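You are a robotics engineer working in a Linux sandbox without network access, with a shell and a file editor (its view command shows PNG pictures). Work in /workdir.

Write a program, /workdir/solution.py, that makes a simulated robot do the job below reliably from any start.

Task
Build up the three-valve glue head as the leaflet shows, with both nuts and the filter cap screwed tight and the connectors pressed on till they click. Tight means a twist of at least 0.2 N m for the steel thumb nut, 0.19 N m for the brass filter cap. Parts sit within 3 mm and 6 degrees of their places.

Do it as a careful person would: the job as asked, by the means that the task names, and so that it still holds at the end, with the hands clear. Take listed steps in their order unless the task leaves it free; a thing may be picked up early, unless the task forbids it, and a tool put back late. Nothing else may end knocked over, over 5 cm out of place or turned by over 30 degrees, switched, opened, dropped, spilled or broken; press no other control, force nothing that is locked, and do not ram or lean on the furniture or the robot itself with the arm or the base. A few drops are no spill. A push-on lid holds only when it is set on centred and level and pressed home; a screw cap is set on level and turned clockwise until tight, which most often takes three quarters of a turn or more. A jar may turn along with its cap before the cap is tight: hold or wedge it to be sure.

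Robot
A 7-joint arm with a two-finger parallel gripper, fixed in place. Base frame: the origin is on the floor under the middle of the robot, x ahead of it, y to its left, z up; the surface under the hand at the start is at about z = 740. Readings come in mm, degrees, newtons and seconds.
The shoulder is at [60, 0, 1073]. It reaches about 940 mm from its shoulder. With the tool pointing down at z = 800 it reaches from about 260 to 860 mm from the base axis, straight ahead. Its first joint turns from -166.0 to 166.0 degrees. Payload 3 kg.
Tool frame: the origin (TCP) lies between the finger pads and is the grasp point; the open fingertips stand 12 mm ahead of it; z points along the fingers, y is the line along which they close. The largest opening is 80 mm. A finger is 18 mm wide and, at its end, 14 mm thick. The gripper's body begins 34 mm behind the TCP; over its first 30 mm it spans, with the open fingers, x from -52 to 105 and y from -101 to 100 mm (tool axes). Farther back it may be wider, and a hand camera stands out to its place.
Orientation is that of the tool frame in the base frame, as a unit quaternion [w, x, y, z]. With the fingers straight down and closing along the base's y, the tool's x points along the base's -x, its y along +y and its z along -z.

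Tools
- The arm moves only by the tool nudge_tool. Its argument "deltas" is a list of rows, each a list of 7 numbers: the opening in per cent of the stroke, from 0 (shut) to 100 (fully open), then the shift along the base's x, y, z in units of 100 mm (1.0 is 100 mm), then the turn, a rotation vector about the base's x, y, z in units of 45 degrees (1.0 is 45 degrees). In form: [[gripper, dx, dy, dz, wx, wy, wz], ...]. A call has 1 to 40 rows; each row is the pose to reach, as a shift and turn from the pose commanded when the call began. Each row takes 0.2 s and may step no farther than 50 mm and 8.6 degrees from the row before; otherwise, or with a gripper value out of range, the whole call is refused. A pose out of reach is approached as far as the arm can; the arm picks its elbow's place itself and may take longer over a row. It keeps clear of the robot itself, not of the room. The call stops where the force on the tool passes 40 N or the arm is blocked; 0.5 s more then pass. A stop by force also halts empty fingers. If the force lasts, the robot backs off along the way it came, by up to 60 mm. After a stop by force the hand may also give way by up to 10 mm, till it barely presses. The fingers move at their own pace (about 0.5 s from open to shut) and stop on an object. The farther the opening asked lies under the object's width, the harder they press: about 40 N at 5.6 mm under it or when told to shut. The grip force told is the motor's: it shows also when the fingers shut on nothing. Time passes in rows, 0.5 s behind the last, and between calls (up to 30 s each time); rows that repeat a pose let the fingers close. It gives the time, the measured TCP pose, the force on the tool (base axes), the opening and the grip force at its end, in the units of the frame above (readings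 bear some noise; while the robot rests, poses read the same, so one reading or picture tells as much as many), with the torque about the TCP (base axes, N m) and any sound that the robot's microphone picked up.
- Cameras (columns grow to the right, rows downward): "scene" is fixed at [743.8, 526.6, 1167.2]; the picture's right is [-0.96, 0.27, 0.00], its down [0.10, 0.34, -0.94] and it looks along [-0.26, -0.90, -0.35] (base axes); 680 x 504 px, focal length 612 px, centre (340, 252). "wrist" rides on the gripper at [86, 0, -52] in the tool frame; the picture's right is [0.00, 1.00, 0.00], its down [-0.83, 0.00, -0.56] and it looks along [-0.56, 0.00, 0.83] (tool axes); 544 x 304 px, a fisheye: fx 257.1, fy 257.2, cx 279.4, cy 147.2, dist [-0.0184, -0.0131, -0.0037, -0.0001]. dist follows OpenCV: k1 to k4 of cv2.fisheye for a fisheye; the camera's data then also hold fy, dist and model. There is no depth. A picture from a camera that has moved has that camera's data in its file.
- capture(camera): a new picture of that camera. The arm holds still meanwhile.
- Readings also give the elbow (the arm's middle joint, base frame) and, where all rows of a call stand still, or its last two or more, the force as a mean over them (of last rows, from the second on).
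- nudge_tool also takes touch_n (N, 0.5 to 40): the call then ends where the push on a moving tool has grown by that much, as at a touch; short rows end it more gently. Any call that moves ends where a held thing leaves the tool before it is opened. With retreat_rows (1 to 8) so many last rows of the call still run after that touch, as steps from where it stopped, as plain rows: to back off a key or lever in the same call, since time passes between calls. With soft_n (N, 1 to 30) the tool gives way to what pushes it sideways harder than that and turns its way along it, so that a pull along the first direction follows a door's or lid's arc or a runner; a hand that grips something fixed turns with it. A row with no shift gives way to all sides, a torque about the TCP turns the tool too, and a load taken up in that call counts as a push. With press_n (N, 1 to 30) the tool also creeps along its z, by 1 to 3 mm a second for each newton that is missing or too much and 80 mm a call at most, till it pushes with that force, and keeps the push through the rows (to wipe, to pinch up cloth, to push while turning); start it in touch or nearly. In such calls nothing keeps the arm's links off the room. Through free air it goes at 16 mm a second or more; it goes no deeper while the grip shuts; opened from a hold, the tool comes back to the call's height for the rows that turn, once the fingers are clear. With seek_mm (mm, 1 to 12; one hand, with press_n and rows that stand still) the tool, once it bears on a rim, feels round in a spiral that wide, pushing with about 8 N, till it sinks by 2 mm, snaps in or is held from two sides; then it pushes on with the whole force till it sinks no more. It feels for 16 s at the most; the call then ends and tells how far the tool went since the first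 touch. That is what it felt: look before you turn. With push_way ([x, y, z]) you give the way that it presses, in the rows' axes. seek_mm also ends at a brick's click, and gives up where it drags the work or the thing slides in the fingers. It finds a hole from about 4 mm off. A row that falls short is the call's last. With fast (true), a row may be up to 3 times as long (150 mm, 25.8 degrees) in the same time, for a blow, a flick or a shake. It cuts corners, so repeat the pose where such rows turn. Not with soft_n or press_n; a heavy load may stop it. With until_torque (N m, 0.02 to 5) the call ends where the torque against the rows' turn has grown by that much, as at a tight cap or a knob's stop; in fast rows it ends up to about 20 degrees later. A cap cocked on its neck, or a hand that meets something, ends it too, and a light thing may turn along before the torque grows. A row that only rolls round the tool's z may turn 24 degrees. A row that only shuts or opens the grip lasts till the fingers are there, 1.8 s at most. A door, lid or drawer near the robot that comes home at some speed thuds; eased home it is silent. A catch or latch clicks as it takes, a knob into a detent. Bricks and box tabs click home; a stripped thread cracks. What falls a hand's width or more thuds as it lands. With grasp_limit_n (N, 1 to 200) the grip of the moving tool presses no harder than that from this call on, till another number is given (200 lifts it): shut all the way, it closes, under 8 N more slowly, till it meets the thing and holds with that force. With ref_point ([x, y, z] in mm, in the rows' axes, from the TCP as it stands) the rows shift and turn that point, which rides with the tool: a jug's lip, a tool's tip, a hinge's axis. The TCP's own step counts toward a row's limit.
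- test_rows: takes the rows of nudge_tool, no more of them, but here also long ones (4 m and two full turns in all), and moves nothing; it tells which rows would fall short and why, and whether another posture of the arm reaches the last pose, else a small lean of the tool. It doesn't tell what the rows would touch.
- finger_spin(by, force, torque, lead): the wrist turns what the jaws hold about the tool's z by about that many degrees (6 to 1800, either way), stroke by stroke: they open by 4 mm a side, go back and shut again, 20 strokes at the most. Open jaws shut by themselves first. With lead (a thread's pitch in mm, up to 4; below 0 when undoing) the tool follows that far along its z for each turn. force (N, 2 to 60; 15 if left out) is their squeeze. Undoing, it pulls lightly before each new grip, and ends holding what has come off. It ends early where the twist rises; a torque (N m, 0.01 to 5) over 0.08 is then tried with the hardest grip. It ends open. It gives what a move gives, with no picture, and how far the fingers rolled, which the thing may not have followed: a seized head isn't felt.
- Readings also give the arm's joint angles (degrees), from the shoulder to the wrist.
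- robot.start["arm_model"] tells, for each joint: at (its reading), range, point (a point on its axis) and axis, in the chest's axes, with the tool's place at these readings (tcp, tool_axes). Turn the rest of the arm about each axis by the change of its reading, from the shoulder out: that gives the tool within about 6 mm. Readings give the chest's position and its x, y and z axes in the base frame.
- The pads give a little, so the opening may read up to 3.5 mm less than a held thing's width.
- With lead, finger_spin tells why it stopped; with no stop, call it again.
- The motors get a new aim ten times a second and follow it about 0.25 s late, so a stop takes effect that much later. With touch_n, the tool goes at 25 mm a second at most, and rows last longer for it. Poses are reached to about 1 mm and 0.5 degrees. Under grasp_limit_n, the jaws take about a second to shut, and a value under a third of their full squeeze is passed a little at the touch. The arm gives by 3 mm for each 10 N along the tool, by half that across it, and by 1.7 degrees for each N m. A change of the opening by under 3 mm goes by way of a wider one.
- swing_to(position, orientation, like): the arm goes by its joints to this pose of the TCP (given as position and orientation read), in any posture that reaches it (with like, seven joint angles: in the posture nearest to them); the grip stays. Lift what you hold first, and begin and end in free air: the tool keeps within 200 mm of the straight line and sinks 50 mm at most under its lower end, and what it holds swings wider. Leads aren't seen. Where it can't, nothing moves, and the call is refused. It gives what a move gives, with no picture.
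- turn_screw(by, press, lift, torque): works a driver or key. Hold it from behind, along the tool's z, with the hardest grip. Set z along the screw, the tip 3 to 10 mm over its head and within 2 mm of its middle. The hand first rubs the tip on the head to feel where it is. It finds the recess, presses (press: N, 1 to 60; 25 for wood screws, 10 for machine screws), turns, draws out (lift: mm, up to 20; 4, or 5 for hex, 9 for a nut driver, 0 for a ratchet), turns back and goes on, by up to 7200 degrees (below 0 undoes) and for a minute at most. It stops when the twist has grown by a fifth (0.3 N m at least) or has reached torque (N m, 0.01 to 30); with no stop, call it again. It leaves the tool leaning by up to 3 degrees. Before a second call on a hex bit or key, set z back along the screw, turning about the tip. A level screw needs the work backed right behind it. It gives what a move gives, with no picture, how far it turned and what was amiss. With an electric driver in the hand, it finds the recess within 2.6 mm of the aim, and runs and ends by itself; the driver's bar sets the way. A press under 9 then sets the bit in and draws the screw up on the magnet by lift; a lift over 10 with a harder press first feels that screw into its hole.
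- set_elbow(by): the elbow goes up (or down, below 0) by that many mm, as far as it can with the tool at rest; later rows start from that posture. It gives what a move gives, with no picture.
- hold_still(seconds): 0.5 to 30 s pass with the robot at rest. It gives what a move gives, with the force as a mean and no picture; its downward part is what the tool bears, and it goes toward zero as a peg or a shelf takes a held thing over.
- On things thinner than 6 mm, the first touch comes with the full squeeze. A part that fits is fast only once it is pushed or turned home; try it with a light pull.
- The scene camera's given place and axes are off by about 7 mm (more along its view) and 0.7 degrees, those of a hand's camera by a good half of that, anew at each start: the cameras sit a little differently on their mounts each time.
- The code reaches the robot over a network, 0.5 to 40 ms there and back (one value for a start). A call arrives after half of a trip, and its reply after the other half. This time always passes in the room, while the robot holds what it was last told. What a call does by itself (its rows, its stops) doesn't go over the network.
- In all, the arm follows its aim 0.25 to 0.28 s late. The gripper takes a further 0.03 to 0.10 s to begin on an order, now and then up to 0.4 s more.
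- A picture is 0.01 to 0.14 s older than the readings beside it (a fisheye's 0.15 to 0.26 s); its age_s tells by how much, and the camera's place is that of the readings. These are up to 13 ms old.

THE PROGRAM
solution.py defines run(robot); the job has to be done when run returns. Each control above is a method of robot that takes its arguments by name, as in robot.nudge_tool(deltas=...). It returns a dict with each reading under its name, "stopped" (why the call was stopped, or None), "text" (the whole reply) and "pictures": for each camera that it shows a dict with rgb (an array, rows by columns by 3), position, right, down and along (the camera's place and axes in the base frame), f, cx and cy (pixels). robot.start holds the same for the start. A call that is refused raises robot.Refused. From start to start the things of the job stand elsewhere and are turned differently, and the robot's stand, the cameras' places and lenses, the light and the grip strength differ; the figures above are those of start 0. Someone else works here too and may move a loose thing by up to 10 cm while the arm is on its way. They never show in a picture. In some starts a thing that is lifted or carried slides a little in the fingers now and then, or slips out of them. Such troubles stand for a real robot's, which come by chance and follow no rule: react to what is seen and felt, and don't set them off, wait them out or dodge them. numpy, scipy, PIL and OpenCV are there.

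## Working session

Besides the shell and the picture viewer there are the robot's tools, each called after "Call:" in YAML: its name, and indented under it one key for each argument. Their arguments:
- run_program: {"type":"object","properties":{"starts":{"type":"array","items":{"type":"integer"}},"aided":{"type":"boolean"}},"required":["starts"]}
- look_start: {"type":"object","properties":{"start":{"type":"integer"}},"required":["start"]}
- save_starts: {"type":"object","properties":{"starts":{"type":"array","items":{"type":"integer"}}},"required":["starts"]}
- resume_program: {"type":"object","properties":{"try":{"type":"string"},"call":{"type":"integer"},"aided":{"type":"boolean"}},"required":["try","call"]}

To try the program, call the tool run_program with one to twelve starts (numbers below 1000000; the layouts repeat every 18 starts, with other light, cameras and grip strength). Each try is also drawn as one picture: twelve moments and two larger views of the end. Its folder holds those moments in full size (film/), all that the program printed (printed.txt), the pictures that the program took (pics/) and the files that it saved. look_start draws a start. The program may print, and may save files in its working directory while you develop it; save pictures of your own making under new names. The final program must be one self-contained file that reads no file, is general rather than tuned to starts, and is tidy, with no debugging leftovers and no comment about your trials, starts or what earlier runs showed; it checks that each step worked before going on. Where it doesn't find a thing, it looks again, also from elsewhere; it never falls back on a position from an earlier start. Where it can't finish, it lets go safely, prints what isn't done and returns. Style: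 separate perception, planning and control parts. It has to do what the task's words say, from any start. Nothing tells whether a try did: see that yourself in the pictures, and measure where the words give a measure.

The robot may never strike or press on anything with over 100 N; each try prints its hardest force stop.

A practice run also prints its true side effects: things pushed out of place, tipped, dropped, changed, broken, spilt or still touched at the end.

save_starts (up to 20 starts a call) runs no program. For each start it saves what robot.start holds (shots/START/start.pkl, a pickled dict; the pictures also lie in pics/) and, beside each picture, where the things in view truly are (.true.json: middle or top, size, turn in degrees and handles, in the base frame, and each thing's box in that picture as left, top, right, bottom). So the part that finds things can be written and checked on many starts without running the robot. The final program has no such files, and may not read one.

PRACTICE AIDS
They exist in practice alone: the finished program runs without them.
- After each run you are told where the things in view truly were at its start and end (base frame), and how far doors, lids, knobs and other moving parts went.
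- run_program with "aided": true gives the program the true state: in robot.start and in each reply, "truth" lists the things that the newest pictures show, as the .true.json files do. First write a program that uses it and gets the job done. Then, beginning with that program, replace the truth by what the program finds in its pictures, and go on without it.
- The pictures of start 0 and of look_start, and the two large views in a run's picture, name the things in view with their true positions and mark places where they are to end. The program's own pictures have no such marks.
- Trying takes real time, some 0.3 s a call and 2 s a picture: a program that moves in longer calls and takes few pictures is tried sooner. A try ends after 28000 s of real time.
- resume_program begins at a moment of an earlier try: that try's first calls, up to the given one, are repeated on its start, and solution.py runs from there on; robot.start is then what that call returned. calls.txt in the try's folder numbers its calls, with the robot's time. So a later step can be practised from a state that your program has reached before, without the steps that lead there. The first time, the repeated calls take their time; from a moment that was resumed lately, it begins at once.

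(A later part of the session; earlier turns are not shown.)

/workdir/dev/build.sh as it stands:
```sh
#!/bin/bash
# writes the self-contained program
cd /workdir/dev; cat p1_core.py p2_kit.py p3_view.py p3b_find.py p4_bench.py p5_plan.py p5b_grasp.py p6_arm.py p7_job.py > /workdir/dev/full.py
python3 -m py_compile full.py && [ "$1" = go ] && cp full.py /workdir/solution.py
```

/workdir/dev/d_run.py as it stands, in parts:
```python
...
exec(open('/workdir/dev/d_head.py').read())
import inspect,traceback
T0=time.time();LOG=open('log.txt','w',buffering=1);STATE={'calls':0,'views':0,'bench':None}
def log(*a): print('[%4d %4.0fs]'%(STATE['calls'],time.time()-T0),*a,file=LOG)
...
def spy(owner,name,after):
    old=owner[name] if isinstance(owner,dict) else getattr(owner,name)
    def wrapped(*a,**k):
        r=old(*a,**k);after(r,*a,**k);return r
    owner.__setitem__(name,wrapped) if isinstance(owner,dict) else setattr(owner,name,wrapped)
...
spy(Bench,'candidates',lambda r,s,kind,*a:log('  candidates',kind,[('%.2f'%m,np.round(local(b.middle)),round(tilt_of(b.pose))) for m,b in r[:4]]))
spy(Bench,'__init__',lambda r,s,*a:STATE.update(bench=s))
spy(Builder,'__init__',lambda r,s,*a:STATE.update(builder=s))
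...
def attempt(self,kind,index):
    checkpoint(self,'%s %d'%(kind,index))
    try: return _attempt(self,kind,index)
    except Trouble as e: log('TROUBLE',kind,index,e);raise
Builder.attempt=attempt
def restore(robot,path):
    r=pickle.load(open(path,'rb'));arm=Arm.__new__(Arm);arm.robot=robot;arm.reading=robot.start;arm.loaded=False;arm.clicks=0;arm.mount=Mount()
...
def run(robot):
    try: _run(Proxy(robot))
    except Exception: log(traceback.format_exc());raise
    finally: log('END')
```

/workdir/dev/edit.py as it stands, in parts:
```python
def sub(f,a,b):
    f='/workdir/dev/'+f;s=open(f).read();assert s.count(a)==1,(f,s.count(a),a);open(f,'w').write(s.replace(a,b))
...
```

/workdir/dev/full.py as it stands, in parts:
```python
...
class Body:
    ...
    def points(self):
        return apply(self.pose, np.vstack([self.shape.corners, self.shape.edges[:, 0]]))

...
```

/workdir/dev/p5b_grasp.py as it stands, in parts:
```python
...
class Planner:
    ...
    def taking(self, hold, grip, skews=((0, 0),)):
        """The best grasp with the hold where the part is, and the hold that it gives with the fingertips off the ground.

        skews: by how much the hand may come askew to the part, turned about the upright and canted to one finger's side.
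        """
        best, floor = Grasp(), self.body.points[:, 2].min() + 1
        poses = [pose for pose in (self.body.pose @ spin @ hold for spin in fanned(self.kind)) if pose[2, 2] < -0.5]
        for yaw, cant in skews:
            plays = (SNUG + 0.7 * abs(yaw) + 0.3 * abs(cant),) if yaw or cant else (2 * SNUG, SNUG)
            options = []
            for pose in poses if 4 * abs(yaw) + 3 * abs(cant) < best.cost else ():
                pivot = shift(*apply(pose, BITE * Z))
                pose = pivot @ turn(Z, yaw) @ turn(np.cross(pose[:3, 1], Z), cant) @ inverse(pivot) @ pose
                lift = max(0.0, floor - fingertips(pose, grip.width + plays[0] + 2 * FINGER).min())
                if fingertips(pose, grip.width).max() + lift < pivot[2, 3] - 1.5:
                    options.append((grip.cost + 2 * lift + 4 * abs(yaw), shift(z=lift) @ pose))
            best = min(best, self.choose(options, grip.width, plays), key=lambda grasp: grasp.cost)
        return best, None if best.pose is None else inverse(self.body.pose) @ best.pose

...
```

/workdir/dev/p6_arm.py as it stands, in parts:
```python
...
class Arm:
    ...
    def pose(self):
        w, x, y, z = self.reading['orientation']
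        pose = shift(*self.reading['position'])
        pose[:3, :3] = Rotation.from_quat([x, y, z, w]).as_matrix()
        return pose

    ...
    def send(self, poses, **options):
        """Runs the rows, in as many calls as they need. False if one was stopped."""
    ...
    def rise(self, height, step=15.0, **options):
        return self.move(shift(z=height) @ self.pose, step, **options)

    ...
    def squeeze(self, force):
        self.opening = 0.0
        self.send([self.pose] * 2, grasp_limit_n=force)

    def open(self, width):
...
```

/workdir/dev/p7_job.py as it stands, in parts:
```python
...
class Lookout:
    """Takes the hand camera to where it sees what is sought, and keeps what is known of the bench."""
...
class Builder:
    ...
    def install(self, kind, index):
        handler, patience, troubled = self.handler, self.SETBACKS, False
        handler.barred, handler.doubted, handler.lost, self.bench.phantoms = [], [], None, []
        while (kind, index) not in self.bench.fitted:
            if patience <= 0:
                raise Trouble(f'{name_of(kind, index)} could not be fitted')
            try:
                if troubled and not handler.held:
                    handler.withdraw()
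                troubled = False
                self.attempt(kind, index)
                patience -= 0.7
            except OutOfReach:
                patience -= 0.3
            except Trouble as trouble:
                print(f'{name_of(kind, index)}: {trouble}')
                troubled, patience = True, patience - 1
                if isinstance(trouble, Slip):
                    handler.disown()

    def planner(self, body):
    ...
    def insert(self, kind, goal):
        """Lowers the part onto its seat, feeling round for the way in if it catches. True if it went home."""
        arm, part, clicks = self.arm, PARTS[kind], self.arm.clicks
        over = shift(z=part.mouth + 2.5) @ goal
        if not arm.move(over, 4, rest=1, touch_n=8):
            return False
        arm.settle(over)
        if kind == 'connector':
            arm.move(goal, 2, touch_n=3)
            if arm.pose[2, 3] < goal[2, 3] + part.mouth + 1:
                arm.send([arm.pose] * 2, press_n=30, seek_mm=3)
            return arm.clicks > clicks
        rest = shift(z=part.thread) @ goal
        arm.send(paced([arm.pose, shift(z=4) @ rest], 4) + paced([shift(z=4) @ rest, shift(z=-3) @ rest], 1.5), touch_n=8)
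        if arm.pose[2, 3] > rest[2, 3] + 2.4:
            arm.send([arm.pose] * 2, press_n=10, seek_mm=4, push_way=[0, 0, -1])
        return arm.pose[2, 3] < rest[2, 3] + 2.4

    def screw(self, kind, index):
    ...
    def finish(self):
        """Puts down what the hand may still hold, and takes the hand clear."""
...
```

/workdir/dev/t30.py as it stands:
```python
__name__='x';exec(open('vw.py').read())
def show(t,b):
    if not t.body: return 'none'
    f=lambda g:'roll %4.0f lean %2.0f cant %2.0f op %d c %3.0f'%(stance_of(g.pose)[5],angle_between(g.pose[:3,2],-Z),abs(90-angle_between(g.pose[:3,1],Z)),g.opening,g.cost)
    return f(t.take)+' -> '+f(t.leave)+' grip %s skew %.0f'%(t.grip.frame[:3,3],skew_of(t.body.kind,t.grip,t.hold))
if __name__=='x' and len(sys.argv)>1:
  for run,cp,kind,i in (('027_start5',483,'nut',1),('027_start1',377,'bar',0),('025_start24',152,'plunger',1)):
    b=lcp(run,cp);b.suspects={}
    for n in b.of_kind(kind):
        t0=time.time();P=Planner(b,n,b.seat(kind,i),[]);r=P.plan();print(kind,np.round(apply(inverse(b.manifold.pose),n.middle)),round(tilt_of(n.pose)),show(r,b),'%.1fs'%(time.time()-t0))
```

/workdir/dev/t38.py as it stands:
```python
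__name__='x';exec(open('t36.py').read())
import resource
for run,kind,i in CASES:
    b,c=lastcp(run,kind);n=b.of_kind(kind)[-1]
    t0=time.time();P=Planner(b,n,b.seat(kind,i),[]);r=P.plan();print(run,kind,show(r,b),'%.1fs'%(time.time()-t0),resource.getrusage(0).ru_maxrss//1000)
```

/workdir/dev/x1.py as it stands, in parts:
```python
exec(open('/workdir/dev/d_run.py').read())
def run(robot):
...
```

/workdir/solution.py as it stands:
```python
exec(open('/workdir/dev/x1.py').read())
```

```bash
cd /workdir/dev; python3 - <<'E'
from edit import *
sub('p6_arm.py','''        self.opening = 0.0
        self.send([self.pose] * 2, grasp_limit_n=force)
''','''        """Shuts the fingers; a little higher up if they catch on something."""
        self.opening = 0.0
        if not self.send([self.pose] * 2, grasp_limit_n=force):
            self.rise(1, rest=5)
''')
sub('p5b_grasp.py','self.body.points[:, 2].min() + 1\n','self.body.points[:, 2].min() + 1.8\n')
sub('p7_job.py','        return arm.pose[2, 3] < rest[2, 3] + 2.4\n','        return arm.pose[2, 3] < rest[2, 3] + (2.4 if part.thread else 6)\n')
sub('p7_job.py','''    except Trouble as trouble:
        print(f'Giving up: {trouble}.')
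    try:
        if builder:
            builder.finish()
    except Trouble as trouble:''','''    except Exception as trouble:
        print(f'Giving up: {trouble}.')
    try:
        if builder:
            builder.finish()
    except Exception as trouble:''')
sub('d_run.py',"    except Trouble as e: log('TROUBLE',kind,index,e);raise\n","    except Trouble as e: log('TROUBLE',kind,index,e);raise\n    except Exception: log('CRASH',traceback.format_exc());raise\n")
sub('d_run.py',"    finally: log('END')","    finally: log('END','rss %d'%(resource.getrusage(0).ru_maxrss//1000))")
sub('d_run.py',"import inspect,traceback","import inspect,traceback,resource")
sub('d_run.py',"spy(Bench,'__init__'","""_survey=Lookout.survey
def survey(s,*a):
    try: _survey(s,*a)
    except Exception: log('CRASH',traceback.format_exc());raise
Lookout.survey=survey
spy(Bench,'__init__'""")
E
./build.sh; python3 t38.py; python3 t30.py 1; echo "exec(open('/workdir/dev/d_run.py').read())" > ../solution.py
```

```text
028_start28 coil none 2.0s 105
028_start33 seal none 2.9s 117
028_start27 filter none 12.4s 117
028_start35 bar roll  -31 lean  0 cant  0 op 40 c   1 -> roll  -90 lean  0 cant  0 op 32 c   2 grip [0.  0.  7.5] skew 0 0.2s 139
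028_start29 seal roll -136 lean 45 cant  0 op 42 c  45 -> roll   24 lean 45 cant  0 op 34 c  31 grip [0. 0. 7.] skew 0 0.8s 150
nut [173. 316.   8.] 0 roll  131 lean 50 cant  0 op 42 c  53 -> roll -106 lean 50 cant  0 op 42 c 231 grip [ 0.   0.  11.5] skew 0 1.6s
```

Call:
run_program:
  starts: [33,28,27,35,30,7,1,31]
  aided: true

```text
start 33: the program ran to its end; ended at 1272 s after 862 calls; force stops 0; side effects: none; picture: runs/031_start33/film.png
truly, at the start (base frame, mm): small blue seal middle [900.0, 240.0, 744.0], turned -114.0 degrees; plunger needle middle [645.0, 322.0, 769.0], turned -73.0 degrees; core tube middle [512.0, -39.0, 766.0], turned -141.0 degrees; black valve coil middle [438.0, -45.0, 757.0], turned -73.0 degrees; small blue seal middle [481.0, 96.0, 744.0], turned 83.0 degrees; plunger needle middle [658.0, 279.0, 769.0], turned -73.0 degrees; core tube middle [420.0, 218.0, 766.0], turned 133.0 degrees; black valve coil middle [722.0, -298.0, 757.0], turned 174.0 degrees; small blue seal middle [506.0, 281.0, 744.0], turned 136.0 degrees; plunger needle middle [671.0, 236.0, 769.0], turned -73.0 degrees; core tube middle [759.0, 265.0, 766.0], turned -123.0 degrees; black valve coil middle [721.0, -185.0, 757.0], turned -104.0 degrees; red clamp bar middle [708.0, 83.0, 745.0], turned -127.0 degrees; short filter screen middle [650.0, -194.0, 763.0], turned -77.0 degrees; grey connector middle [594.0, -224.0, 752.0], turned -13.0 degrees; grey connector middle [457.0, -191.0, 752.0], turned -132.0 degrees
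truly, at the end (base frame, mm): black valve coil middle [577.0, 12.0, 827.0], turned -91.0 degrees; black valve coil middle [577.0, 78.0, 827.0], turned -90.0 degrees; small blue seal middle [590.0, 78.0, 800.0], turned 156.0 degrees; black valve coil middle [577.0, -53.0, 827.0], turned -90.0 degrees; red clamp bar middle [590.0, 12.0, 849.0], turned -90.0 degrees; grey connector middle [553.0, -53.0, 832.0], turned -91.0 degrees; grey connector middle [554.0, 13.0, 832.0], turned -90.0 degrees; grey connector middle [554.0, 77.0, 832.0], turned -89.0 degrees; steel thumb nut middle [590.0, 44.0, 861.0], turned 18.0 degrees; steel thumb nut middle [590.0, -21.0, 861.0], turned -136.0 degrees; brass filter cap middle [590.0, -120.0, 817.0], turned -101.0 degrees; leaflet middle [912.0, -18.0, 873.0], turned -97.0 degrees
The glue head is built up.

start 28: the program ran to its end; ended at 1352 s after 924 calls; force stops 0; side effects: none; picture: runs/031_start28/film.png
truly, at the start (base frame, mm): small blue seal middle [466.0, 154.0, 744.0], turned 49.0 degrees; plunger needle middle [696.0, 226.0, 769.0], turned -95.0 degrees; core tube middle [797.0, 317.0, 766.0], turned 46.0 degrees; black valve coil middle [541.0, -225.0, 757.0], turned -18.0 degrees; small blue seal middle [572.0, 297.0, 744.0], turned 174.0 degrees; plunger needle middle [693.0, 181.0, 769.0], turned -95.0 degrees; core tube middle [671.0, 6.0, 766.0], turned -164.0 degrees; black valve coil middle [648.0, -434.0, 757.0], turned 98.0 degrees; small blue seal middle [753.0, 114.0, 744.0], turned -44.0 degrees; plunger needle middle [689.0, 137.0, 769.0], turned -95.0 degrees; core tube middle [480.0, 415.0, 766.0], turned -11.0 degrees; black valve coil middle [884.0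, -259.0, 757.0], turned -165.0 degrees; red clamp bar middle [713.0, -150.0, 745.0], turned 117.0 degrees; short filter screen middle [517.0, -8.0, 763.0], turned 144.0 degrees; grey connector middle [604.0, -294.0, 752.0], turned 166.0 degrees; grey connector middle [742.0, 8.0, 752.0], turned 158.0 degrees
truly, at the end (base frame, mm): black valve coil middle [577.0, 12.0, 827.0], turned -90.0 degrees; small blue seal middle [590.0, 78.0, 800.0], turned 168.0 degrees; black valve coil middle [577.0, 76.0, 827.0], turned -90.0 degrees; core tube middle [590.0, 77.0, 829.0], turned -48.0 degrees; black valve coil middle [577.0, -53.0, 827.0], turned -90.0 degrees; red clamp bar middle [590.0, 12.0, 849.0], turned 91.0 degrees; grey connector middle [553.0, 12.0, 832.0], turned -90.0 degrees; grey connector middle [554.0, -53.0, 832.0], turned -90.0 degrees; grey connector middle [554.0, 76.0, 832.0], turned -90.0 degrees; steel thumb nut middle [590.0, -20.0, 861.0], turned 156.0 degrees; steel thumb nut middle [590.0, 45.0, 861.0], turned 109.0 degrees; brass filter cap middle [590.0, -120.0, 817.0], turned 114.0 degrees; leaflet middle [912.0, 10.0, 873.0], turned -90.0 degrees; needle holder middle [693.0, 181.0, 754.0], turned -95.0 degrees
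valve coil 1: it has slid in the fingers
The glue head is built up.

start 27: the program ran to its end; ended at 1367 s after 933 calls; force stops 1, the hardest at 40 N; side effects: none; picture: runs/031_start27/film.png
truly, at the start (base frame, mm): small blue seal middle [426.0, 292.0, 744.0], turned 148.0 degrees; plunger needle middle [588.0, 329.0, 769.0], turned -82.0 degrees; core tube middle [663.0, 78.0, 766.0], turned -101.0 degrees; black valve coil middle [378.0, -81.0, 757.0], turned -129.0 degrees; small blue seal middle [695.0, 373.0, 744.0], turned -151.0 degrees; plunger needle middle [594.0, 284.0, 769.0], turned -82.0 degrees; core tube middle [485.0, 209.0, 766.0], turned -103.0 degrees; black valve coil middle [475.0, -138.0, 757.0], turned -90.0 degrees; small blue seal middle [445.0, 54.0, 744.0], turned 180.0 degrees; plunger needle middle [601.0, 240.0, 769.0], turned -82.0 degrees; core tube middle [703.0, 294.0, 766.0], turned 77.0 degrees; black valve coil middle [605.0, -230.0, 757.0], turned 69.0 degrees; red clamp bar middle [710.0, -108.0, 745.0], turned 83.0 degrees; short filter screen middle [542.0, -46.0, 763.0], turned 160.0 degrees; grey connector middle [656.0, -95.0, 752.0], turned 90.0 degrees; grey connector middle [417.0, -264.0, 752.0], turned -55.0 degrees
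truly, at the end (base frame, mm): small blue seal middle [590.0, 76.0, 800.0], turned 154.0 degrees; black valve coil middle [577.0, 77.0, 827.0], turned -89.0 degrees; core tube middle [590.0, 77.0, 829.0], turned -118.0 degrees; black valve coil middle [577.0, -53.0, 827.0], turned -90.0 degrees; core tube middle [590.0, -53.0, 829.0], turned -15.0 degrees; black valve coil middle [576.0, 11.0, 827.0], turned -90.0 degrees; red clamp bar middle [590.0, 11.0, 849.0], turned 90.0 degrees; grey connector middle [554.0, -53.0, 832.0], turned -90.0 degrees; grey connector middle [553.0, 11.0, 832.0], turned -90.0 degrees; grey connector middle [554.0, 77.0, 832.0], turned -90.0 degrees; steel thumb nut middle [590.0, 45.0, 861.0], turned -68.0 degrees; steel thumb nut middle [590.0, -20.0, 861.0], turned 21.0 degrees; brass filter cap middle [590.0, -120.0, 817.0], turned -121.0 degrees; leaflet middle [874.0, -84.0, 873.0], turned -85.0 degrees
seal 2: it has slid in the fingers
core tube 1: the part slipped out of the fingers
core tube 3: the part slipped out of the fingers
valve coil 3: it has slid in the fingers
connector 3: it has slid in the fingers
connector 3: it does not go onto its seat
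The glue head is built up.

start 35: the program ran to its end; ended at 1418 s after 983 calls; force stops 0; side effects: none; picture: runs/031_start35/film.png
truly, at the start (base frame, mm): small blue seal middle [441.0, 323.0, 744.0], turned -94.0 degrees; plunger needle middle [308.0, 653.0, 769.0], turned -44.0 degrees; core tube middle [557.0, 543.0, 766.0], turned -60.0 degrees; black valve coil middle [465.0, 222.0, 757.0], turned 60.0 degrees; small blue seal middle [306.0, 753.0, 744.0], turned -149.0 degrees; plunger needle middle [341.0, 622.0, 769.0], turned -44.0 degrees; core tube middle [355.0, 776.0, 766.0], turned -49.0 degrees; black valve coil middle [552.0, 204.0, 757.0], turned -44.0 degrees; small blue seal middle [340.0, 457.0, 744.0], turned -22.0 degrees; plunger needle middle [374.0, 591.0, 769.0], turned -44.0 degrees; core tube middle [346.0, 537.0, 766.0], turned -170.0 degrees; black valve coil middle [481.0, 103.0, 757.0], turned 139.0 degrees; red clamp bar middle [614.0, 474.0, 745.0], turned 72.0 degrees; short filter screen middle [400.0, 374.0, 763.0], turned 1.0 degrees; grey connector middle [671.0, 286.0, 752.0], turned -61.0 degrees; grey connector middle [849.0, 275.0, 752.0], turned 131.0 degrees
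truly, at the end (base frame, mm): black valve coil middle [516.0, 369.0, 827.0], turned -45.0 degrees; black valve coil middle [425.0, 462.0, 827.0], turned -45.0 degrees; small blue seal middle [433.0, 472.0, 800.0], turned -12.0 degrees; core tube middle [433.0, 471.0, 829.0], turned 180.0 degrees; black valve coil middle [470.0, 417.0, 827.0], turned -47.0 degrees; red clamp bar middle [480.0, 425.0, 849.0], turned 135.0 degrees; grey connector middle [408.0, 446.0, 832.0], turned -45.0 degrees; grey connector middle [500.0, 353.0, 832.0], turned -44.0 degrees; grey connector middle [454.0, 402.0, 832.0], turned -46.0 degrees; steel thumb nut middle [502.0, 403.0, 861.0], turned -109.0 degrees; steel thumb nut middle [456.0, 449.0, 861.0], turned 59.0 degrees; brass filter cap middle [573.0, 332.0, 817.0], turned 83.0 degrees; leaflet middle [728.0, 636.0, 873.0], turned -44.0 degrees
valve coil 1: the part slipped out of the fingers
valve coil 3: it has slid in the fingers
valve coil 3: it does not sit right
clamp bar: the arm was stopped on its way (stopped in row 5: the held thing left the tool; the commanded pose is now the measured one)
connector 3: it has slid in the fingers
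The glue head is built up.

start 30: the program ran to its end; ended at 1374 s after 981 calls; force stops 0; side effects: none; picture: runs/031_start30/film.png
truly, at the start (base frame, mm): small blue seal middle [785.0, -259.0, 744.0], turned -169.0 degrees; plunger needle middle [709.0, -128.0, 769.0], turned -98.0 degrees; core tube middle [728.0, -37.0, 766.0], turned -30.0 degrees; black valve coil middle [495.0, -434.0, 757.0], turned 108.0 degrees; small blue seal middle [544.0, -156.0, 744.0], turned -10.0 degrees; plunger needle middle [703.0, -173.0, 769.0], turned -98.0 degrees; core tube middle [494.0, -88.0, 766.0], turned -66.0 degrees; black valve coil middle [313.0, -634.0, 757.0], turned -87.0 degrees; small blue seal middle [842.0, -356.0, 744.0], turned -96.0 degrees; plunger needle middle [697.0, -217.0, 769.0], turned -98.0 degrees; core tube middle [423.0, -171.0, 766.0], turned -118.0 degrees; black valve coil middle [201.0, -535.0, 757.0], turned -14.0 degrees; red clamp bar middle [639.0, -393.0, 745.0], turned -127.0 degrees; short filter screen middle [583.0, -498.0, 763.0], turned 127.0 degrees; grey connector middle [411.0, -583.0, 752.0], turned -76.0 degrees; grey connector middle [351.0, -751.0, 752.0], turned 172.0 degrees
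truly, at the end (base frame, mm): black valve coil middle [442.0, -374.0, 827.0], turned -135.0 degrees; small blue seal middle [542.0, -292.0, 800.0], turned -6.0 degrees; black valve coil middle [533.0, -282.0, 827.0], turned -135.0 degrees; core tube middle [451.0, -384.0, 829.0], turned -144.0 degrees; black valve coil middle [486.0, -328.0, 827.0], turned -135.0 degrees; red clamp bar middle [496.0, -339.0, 849.0], turned -135.0 degrees; grey connector middle [516.0, -266.0, 832.0], turned -135.0 degrees; grey connector middle [426.0, -358.0, 832.0], turned -136.0 degrees; grey connector middle [470.0, -312.0, 832.0], turned -135.0 degrees; steel thumb nut middle [473.0, -361.0, 861.0], turned -1.0 degrees; steel thumb nut middle [519.0, -315.0, 861.0], turned -95.0 degrees; brass filter cap middle [403.0, -431.0, 817.0], turned -18.0 degrees; leaflet middle [700.0, -585.0, 873.0], turned -133.0 degrees
core tube 3: it is not to be seen where it was
valve coil 2: it does not sit right
valve coil 2: the part slipped out of the fingers
The glue head is built up.

start 7: the program ran to its end; ended at 1358 s after 946 calls; force stops 0; side effects: none; picture: runs/031_start7/film.png
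truly, at the start (base frame, mm): small blue seal middle [503.0, 70.0, 744.0], turned 107.0 degrees; plunger needle middle [563.0, 399.0, 769.0], turned -67.0 degrees; core tube middle [765.0, 407.0, 766.0], turned -110.0 degrees; black valve coil middle [470.0, -88.0, 757.0], turned -121.0 degrees; small blue seal middle [704.0, 112.0, 744.0], turned -47.0 degrees; plunger needle middle [580.0, 357.0, 769.0], turned -67.0 degrees; core tube middle [417.0, 107.0, 766.0], turned -2.0 degrees; black valve coil middle [605.0, -371.0, 757.0], turned -57.0 degrees; small blue seal middle [488.0, 265.0, 744.0], turned 15.0 degrees; plunger needle middle [598.0, 316.0, 769.0], turned -67.0 degrees; core tube middle [604.0, 496.0, 766.0], turned 147.0 degrees; black valve coil middle [723.0, -25.0, 757.0], turned 162.0 degrees; red clamp bar middle [449.0, 5.0, 745.0], turned -10.0 degrees; short filter screen middle [653.0, 134.0, 763.0], turned -171.0 degrees; grey connector middle [644.0, -115.0, 752.0], turned -91.0 degrees; grey connector middle [679.0, -256.0, 752.0], turned 133.0 degrees
truly, at the end (base frame, mm): black valve coil middle [577.0, 177.0, 827.0], turned -87.0 degrees; black valve coil middle [577.0, 46.0, 827.0], turned -90.0 degrees; small blue seal middle [590.0, 177.0, 800.0], turned 22.0 degrees; core tube middle [589.0, 177.0, 829.0], turned 122.0 degrees; black valve coil middle [577.0, 112.0, 827.0], turned -89.0 degrees; red clamp bar middle [589.0, 112.0, 849.0], turned 90.0 degrees; grey connector middle [554.0, 176.0, 832.0], turned -88.0 degrees; grey connector middle [554.0, 112.0, 832.0], turned -89.0 degrees; grey connector middle [554.0, 46.0, 833.0], turned -90.0 degrees; steel thumb nut middle [590.0, 80.0, 861.0], turned 65.0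 degrees; steel thumb nut middle [590.0, 145.0, 861.0], turned 100.0 degrees; brass filter cap middle [590.0, -20.0, 817.0], turned 60.0 degrees; leaflet middle [875.0, 73.0, 873.0], turned -90.0 degrees
connector 3: it has slid in the fingers
filter cap: the part slipped out of the fingers
The glue head is built up.

start 1: the program ran to its end; ended at 1392 s after 970 calls; force stops 0; side effects: none; picture: runs/031_start1/film.png
truly, at the start (base frame, mm): small blue seal middle [437.0, 780.0, 744.0], turned -89.0 degrees; plunger needle middle [234.0, 684.0, 769.0], turned -58.0 degrees; core tube middle [131.0, 685.0, 766.0], turned 10.0 degrees; black valve coil middle [632.0, 245.0, 757.0], turned 62.0 degrees; small blue seal middle [290.0, 842.0, 744.0], turned -139.0 degrees; plunger needle middle [258.0, 646.0, 769.0], turned -58.0 degrees; core tube middle [545.0, 598.0, 766.0], turned -58.0 degrees; black valve coil middle [615.0, 483.0, 757.0], turned 1.0 degrees; small blue seal middle [360.0, 362.0, 744.0], turned 174.0 degrees; plunger needle middle [282.0, 608.0, 769.0], turned -58.0 degrees; core tube middle [406.0, 697.0, 766.0], turned 86.0 degrees; black valve coil middle [545.0, 122.0, 757.0], turned -103.0 degrees; red clamp bar middle [453.0, 357.0, 745.0], turned 135.0 degrees; short filter screen middle [711.0, 384.0, 763.0], turned 9.0 degrees; grey connector middle [407.0, 272.0, 752.0], turned 72.0 degrees; grey connector middle [552.0, 446.0, 752.0], turned -178.0 degrees
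truly, at the end (base frame, mm): core tube middle [399.0, 507.0, 829.0], turned -19.0 degrees; black valve coil middle [481.0, 407.0, 827.0], turned -46.0 degrees; black valve coil middle [435.0, 453.0, 827.0], turned -47.0 degrees; small blue seal middle [398.0, 507.0, 800.0], turned -161.0 degrees; core tube middle [490.0, 415.0, 829.0], turned 67.0 degrees; black valve coil middle [390.0, 497.0, 827.0], turned -45.0 degrees; red clamp bar middle [444.0, 461.0, 849.0], turned 135.0 degrees; grey connector middle [374.0, 481.0, 832.0], turned -45.0 degrees; grey connector middle [464.0, 391.0, 832.0], turned -46.0 degrees; grey connector middle [418.0, 437.0, 832.0], turned -46.0 degrees; steel thumb nut middle [467.0, 438.0, 861.0], turned -158.0 degrees; steel thumb nut middle [421.0, 484.0, 861.0], turned -116.0 degrees; brass filter cap middle [537.0, 368.0, 817.0], turned -65.0 degrees; leaflet middle [699.0, 636.0, 873.0], turned -45.0 degrees
seal 2: the part slipped out of the fingers
connector 3: the part slipped out of the fingers
The glue head is built up.

start 31: the program ran to its end; ended at 1124 s after 782 calls; force stops 0; side effects: none; picture: runs/031_start31/film.png
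truly, at the start (base frame, mm): small blue seal middle [542.0, 321.0, 744.0], turned 63.0 degrees; plunger needle middle [723.0, 401.0, 769.0], turned -88.0 degrees; core tube middle [642.0, 34.0, 766.0], turned 9.0 degrees; black valve coil middle [779.0, -245.0, 757.0], turned -140.0 degrees; small blue seal middle [509.0, 441.0, 744.0], turned 112.0 degrees; plunger needle middle [725.0, 356.0, 769.0], turned -88.0 degrees; core tube middle [458.0, 166.0, 766.0], turned 10.0 degrees; black valve coil middle [475.0, 46.0, 757.0], turned 1.0 degrees; small blue seal middle [514.0, 195.0, 744.0], turned 145.0 degrees; plunger needle middle [727.0, 311.0, 769.0], turned -88.0 degrees; core tube middle [669.0, 305.0, 766.0], turned 91.0 degrees; black valve coil middle [613.0, -141.0, 757.0], turned -132.0 degrees; red clamp bar middle [714.0, 105.0, 745.0], turned 87.0 degrees; short filter screen middle [667.0, -253.0, 763.0], turned 95.0 degrees; grey connector middle [645.0, -306.0, 752.0], turned -17.0 degrees; grey connector middle [534.0, -218.0, 752.0], turned -106.0 degrees
truly, at the end (base frame, mm): core tube middle [590.0, 47.0, 829.0], turned -25.0 degrees; black valve coil middle [577.0, 176.0, 827.0], turned -90.0 degrees; small blue seal middle [590.0, 177.0, 800.0], turned 127.0 degrees; black valve coil middle [578.0, 48.0, 827.0], turned -91.0 degrees; core tube middle [590.0, 176.0, 829.0], turned 82.0 degrees; black valve coil middle [576.0, 112.0, 827.0], turned -90.0 degrees; red clamp bar middle [590.0, 112.0, 849.0], turned 90.0 degrees; grey connector middle [553.0, 112.0, 832.0], turned -90.0 degrees; grey connector middle [554.0, 176.0, 832.0], turned -90.0 degrees; grey connector middle [555.0, 48.0, 832.0], turned -90.0 degrees;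 steel thumb nut middle [590.0, 80.0, 861.0], turned 122.0 degrees; steel thumb nut middle [590.0, 145.0, 861.0], turned -46.0 degrees; brass filter cap middle [590.0, -20.0, 817.0], turned -105.0 degrees; leaflet middle [889.0, 53.0, 873.0], turned -91.0 degrees
The glue head is built up.
```

```bash
cd /workdir; ls; ls dev; ls runs | tail -30; wc -l dev/p*.py; cat solution.py | head -5; cat dev/build.sh; cat dev/lg.sh
```

```text
dev
pics
runs
shots
solution.py
start0
view
B0.pkl
B1.pkl
__pycache__
bak
base.py
build.sh
cal0.py
cal1.py
cal2.py
col0.py
crop.py
d_head.py
d_run.py
e1.py
e2.py
e3.py
edit.py
fit0.py
full.py
geo.py
lg.sh
model0.py
mont.py
p1_core.py
p2_kit.py
p3_view.py
p3b_find.py
p4_bench.py
p5_plan.py
p5b_grasp.py
p6_arm.py
p7_job.py
t1.py
t10.py
t11.py
t12.py
t13.py
t14.py
t15.py
t16.py
t17.py
t18.py
t19.py
t2.py
t20.py
t21.py
t22.py
t23.py
t24.py
t25.py
t26.py
t27.py
t28.py
t29.py
t3.py
t30.py
t31.py
t32.py
t33.py
t34.py
t35.py
t36.py
t37.py
t38.py
t39.py
t4.py
t40.py
t41.py
t42.py
t43.py
t44.py
t45.py
t46.py
t47.py
t48.py
t5.py
t6.py
t7.py
t8.py
t9.py
vw.py
x0.npy
x1.py
x_arm.py
x_head.py
x_survey.py
027_start1
027_start2
027_start21
027_start24
027_start26
027_start4
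027_start5
027_start7
028_start1
028_start27
028_start28
028_start29
028_start30
028_start31
028_start32
028_start33
028_start34
028_start35
028_start5
028_start7
029_start33
030_start35
031_start1
031_start27
031_start28
031_start30
031_start31
031_start33
031_start35
031_start7
   243 dev/p1_core.py
   152 dev/p2_kit.py
   263 dev/p3_view.py
   125 dev/p3b_find.py
   293 dev/p4_bench.py
   191 dev/p5_plan.py
   309 dev/p5b_grasp.py
   142 dev/p6_arm.py
   554 dev/p7_job.py
  2272 total
exec(open('/workdir/dev/d_run.py').read())
#!/bin/bash
# writes the self-contained program
cd /workdir/dev; cat p1_core.py p2_kit.py p3_view.py p3b_find.py p4_bench.py p5_plan.py p5b_grasp.py p6_arm.py p7_job.py > /workdir/dev/full.py
python3 -m py_compile full.py && [ "$1" = go ] && cp full.py /workdir/solution.py
#!/bin/bash
# lg.sh RUN FROMCALL TOCALL [grep -v pattern]
sed 's/^\[ *\([0-9]*\) *[0-9]*s\]/\1/; s/  */ /g; s/\. / /g; s/\.\]/]/g; s/-0\b/0/g; s/\[ /[/g' /workdir/runs/$1/log.txt | awk -v a=$2 -v b=$3 '$1>=a && $1<=b' | grep -v "settle<" | grep -Ev "${4:-^$}" | cut -c1-${W:-190}
```

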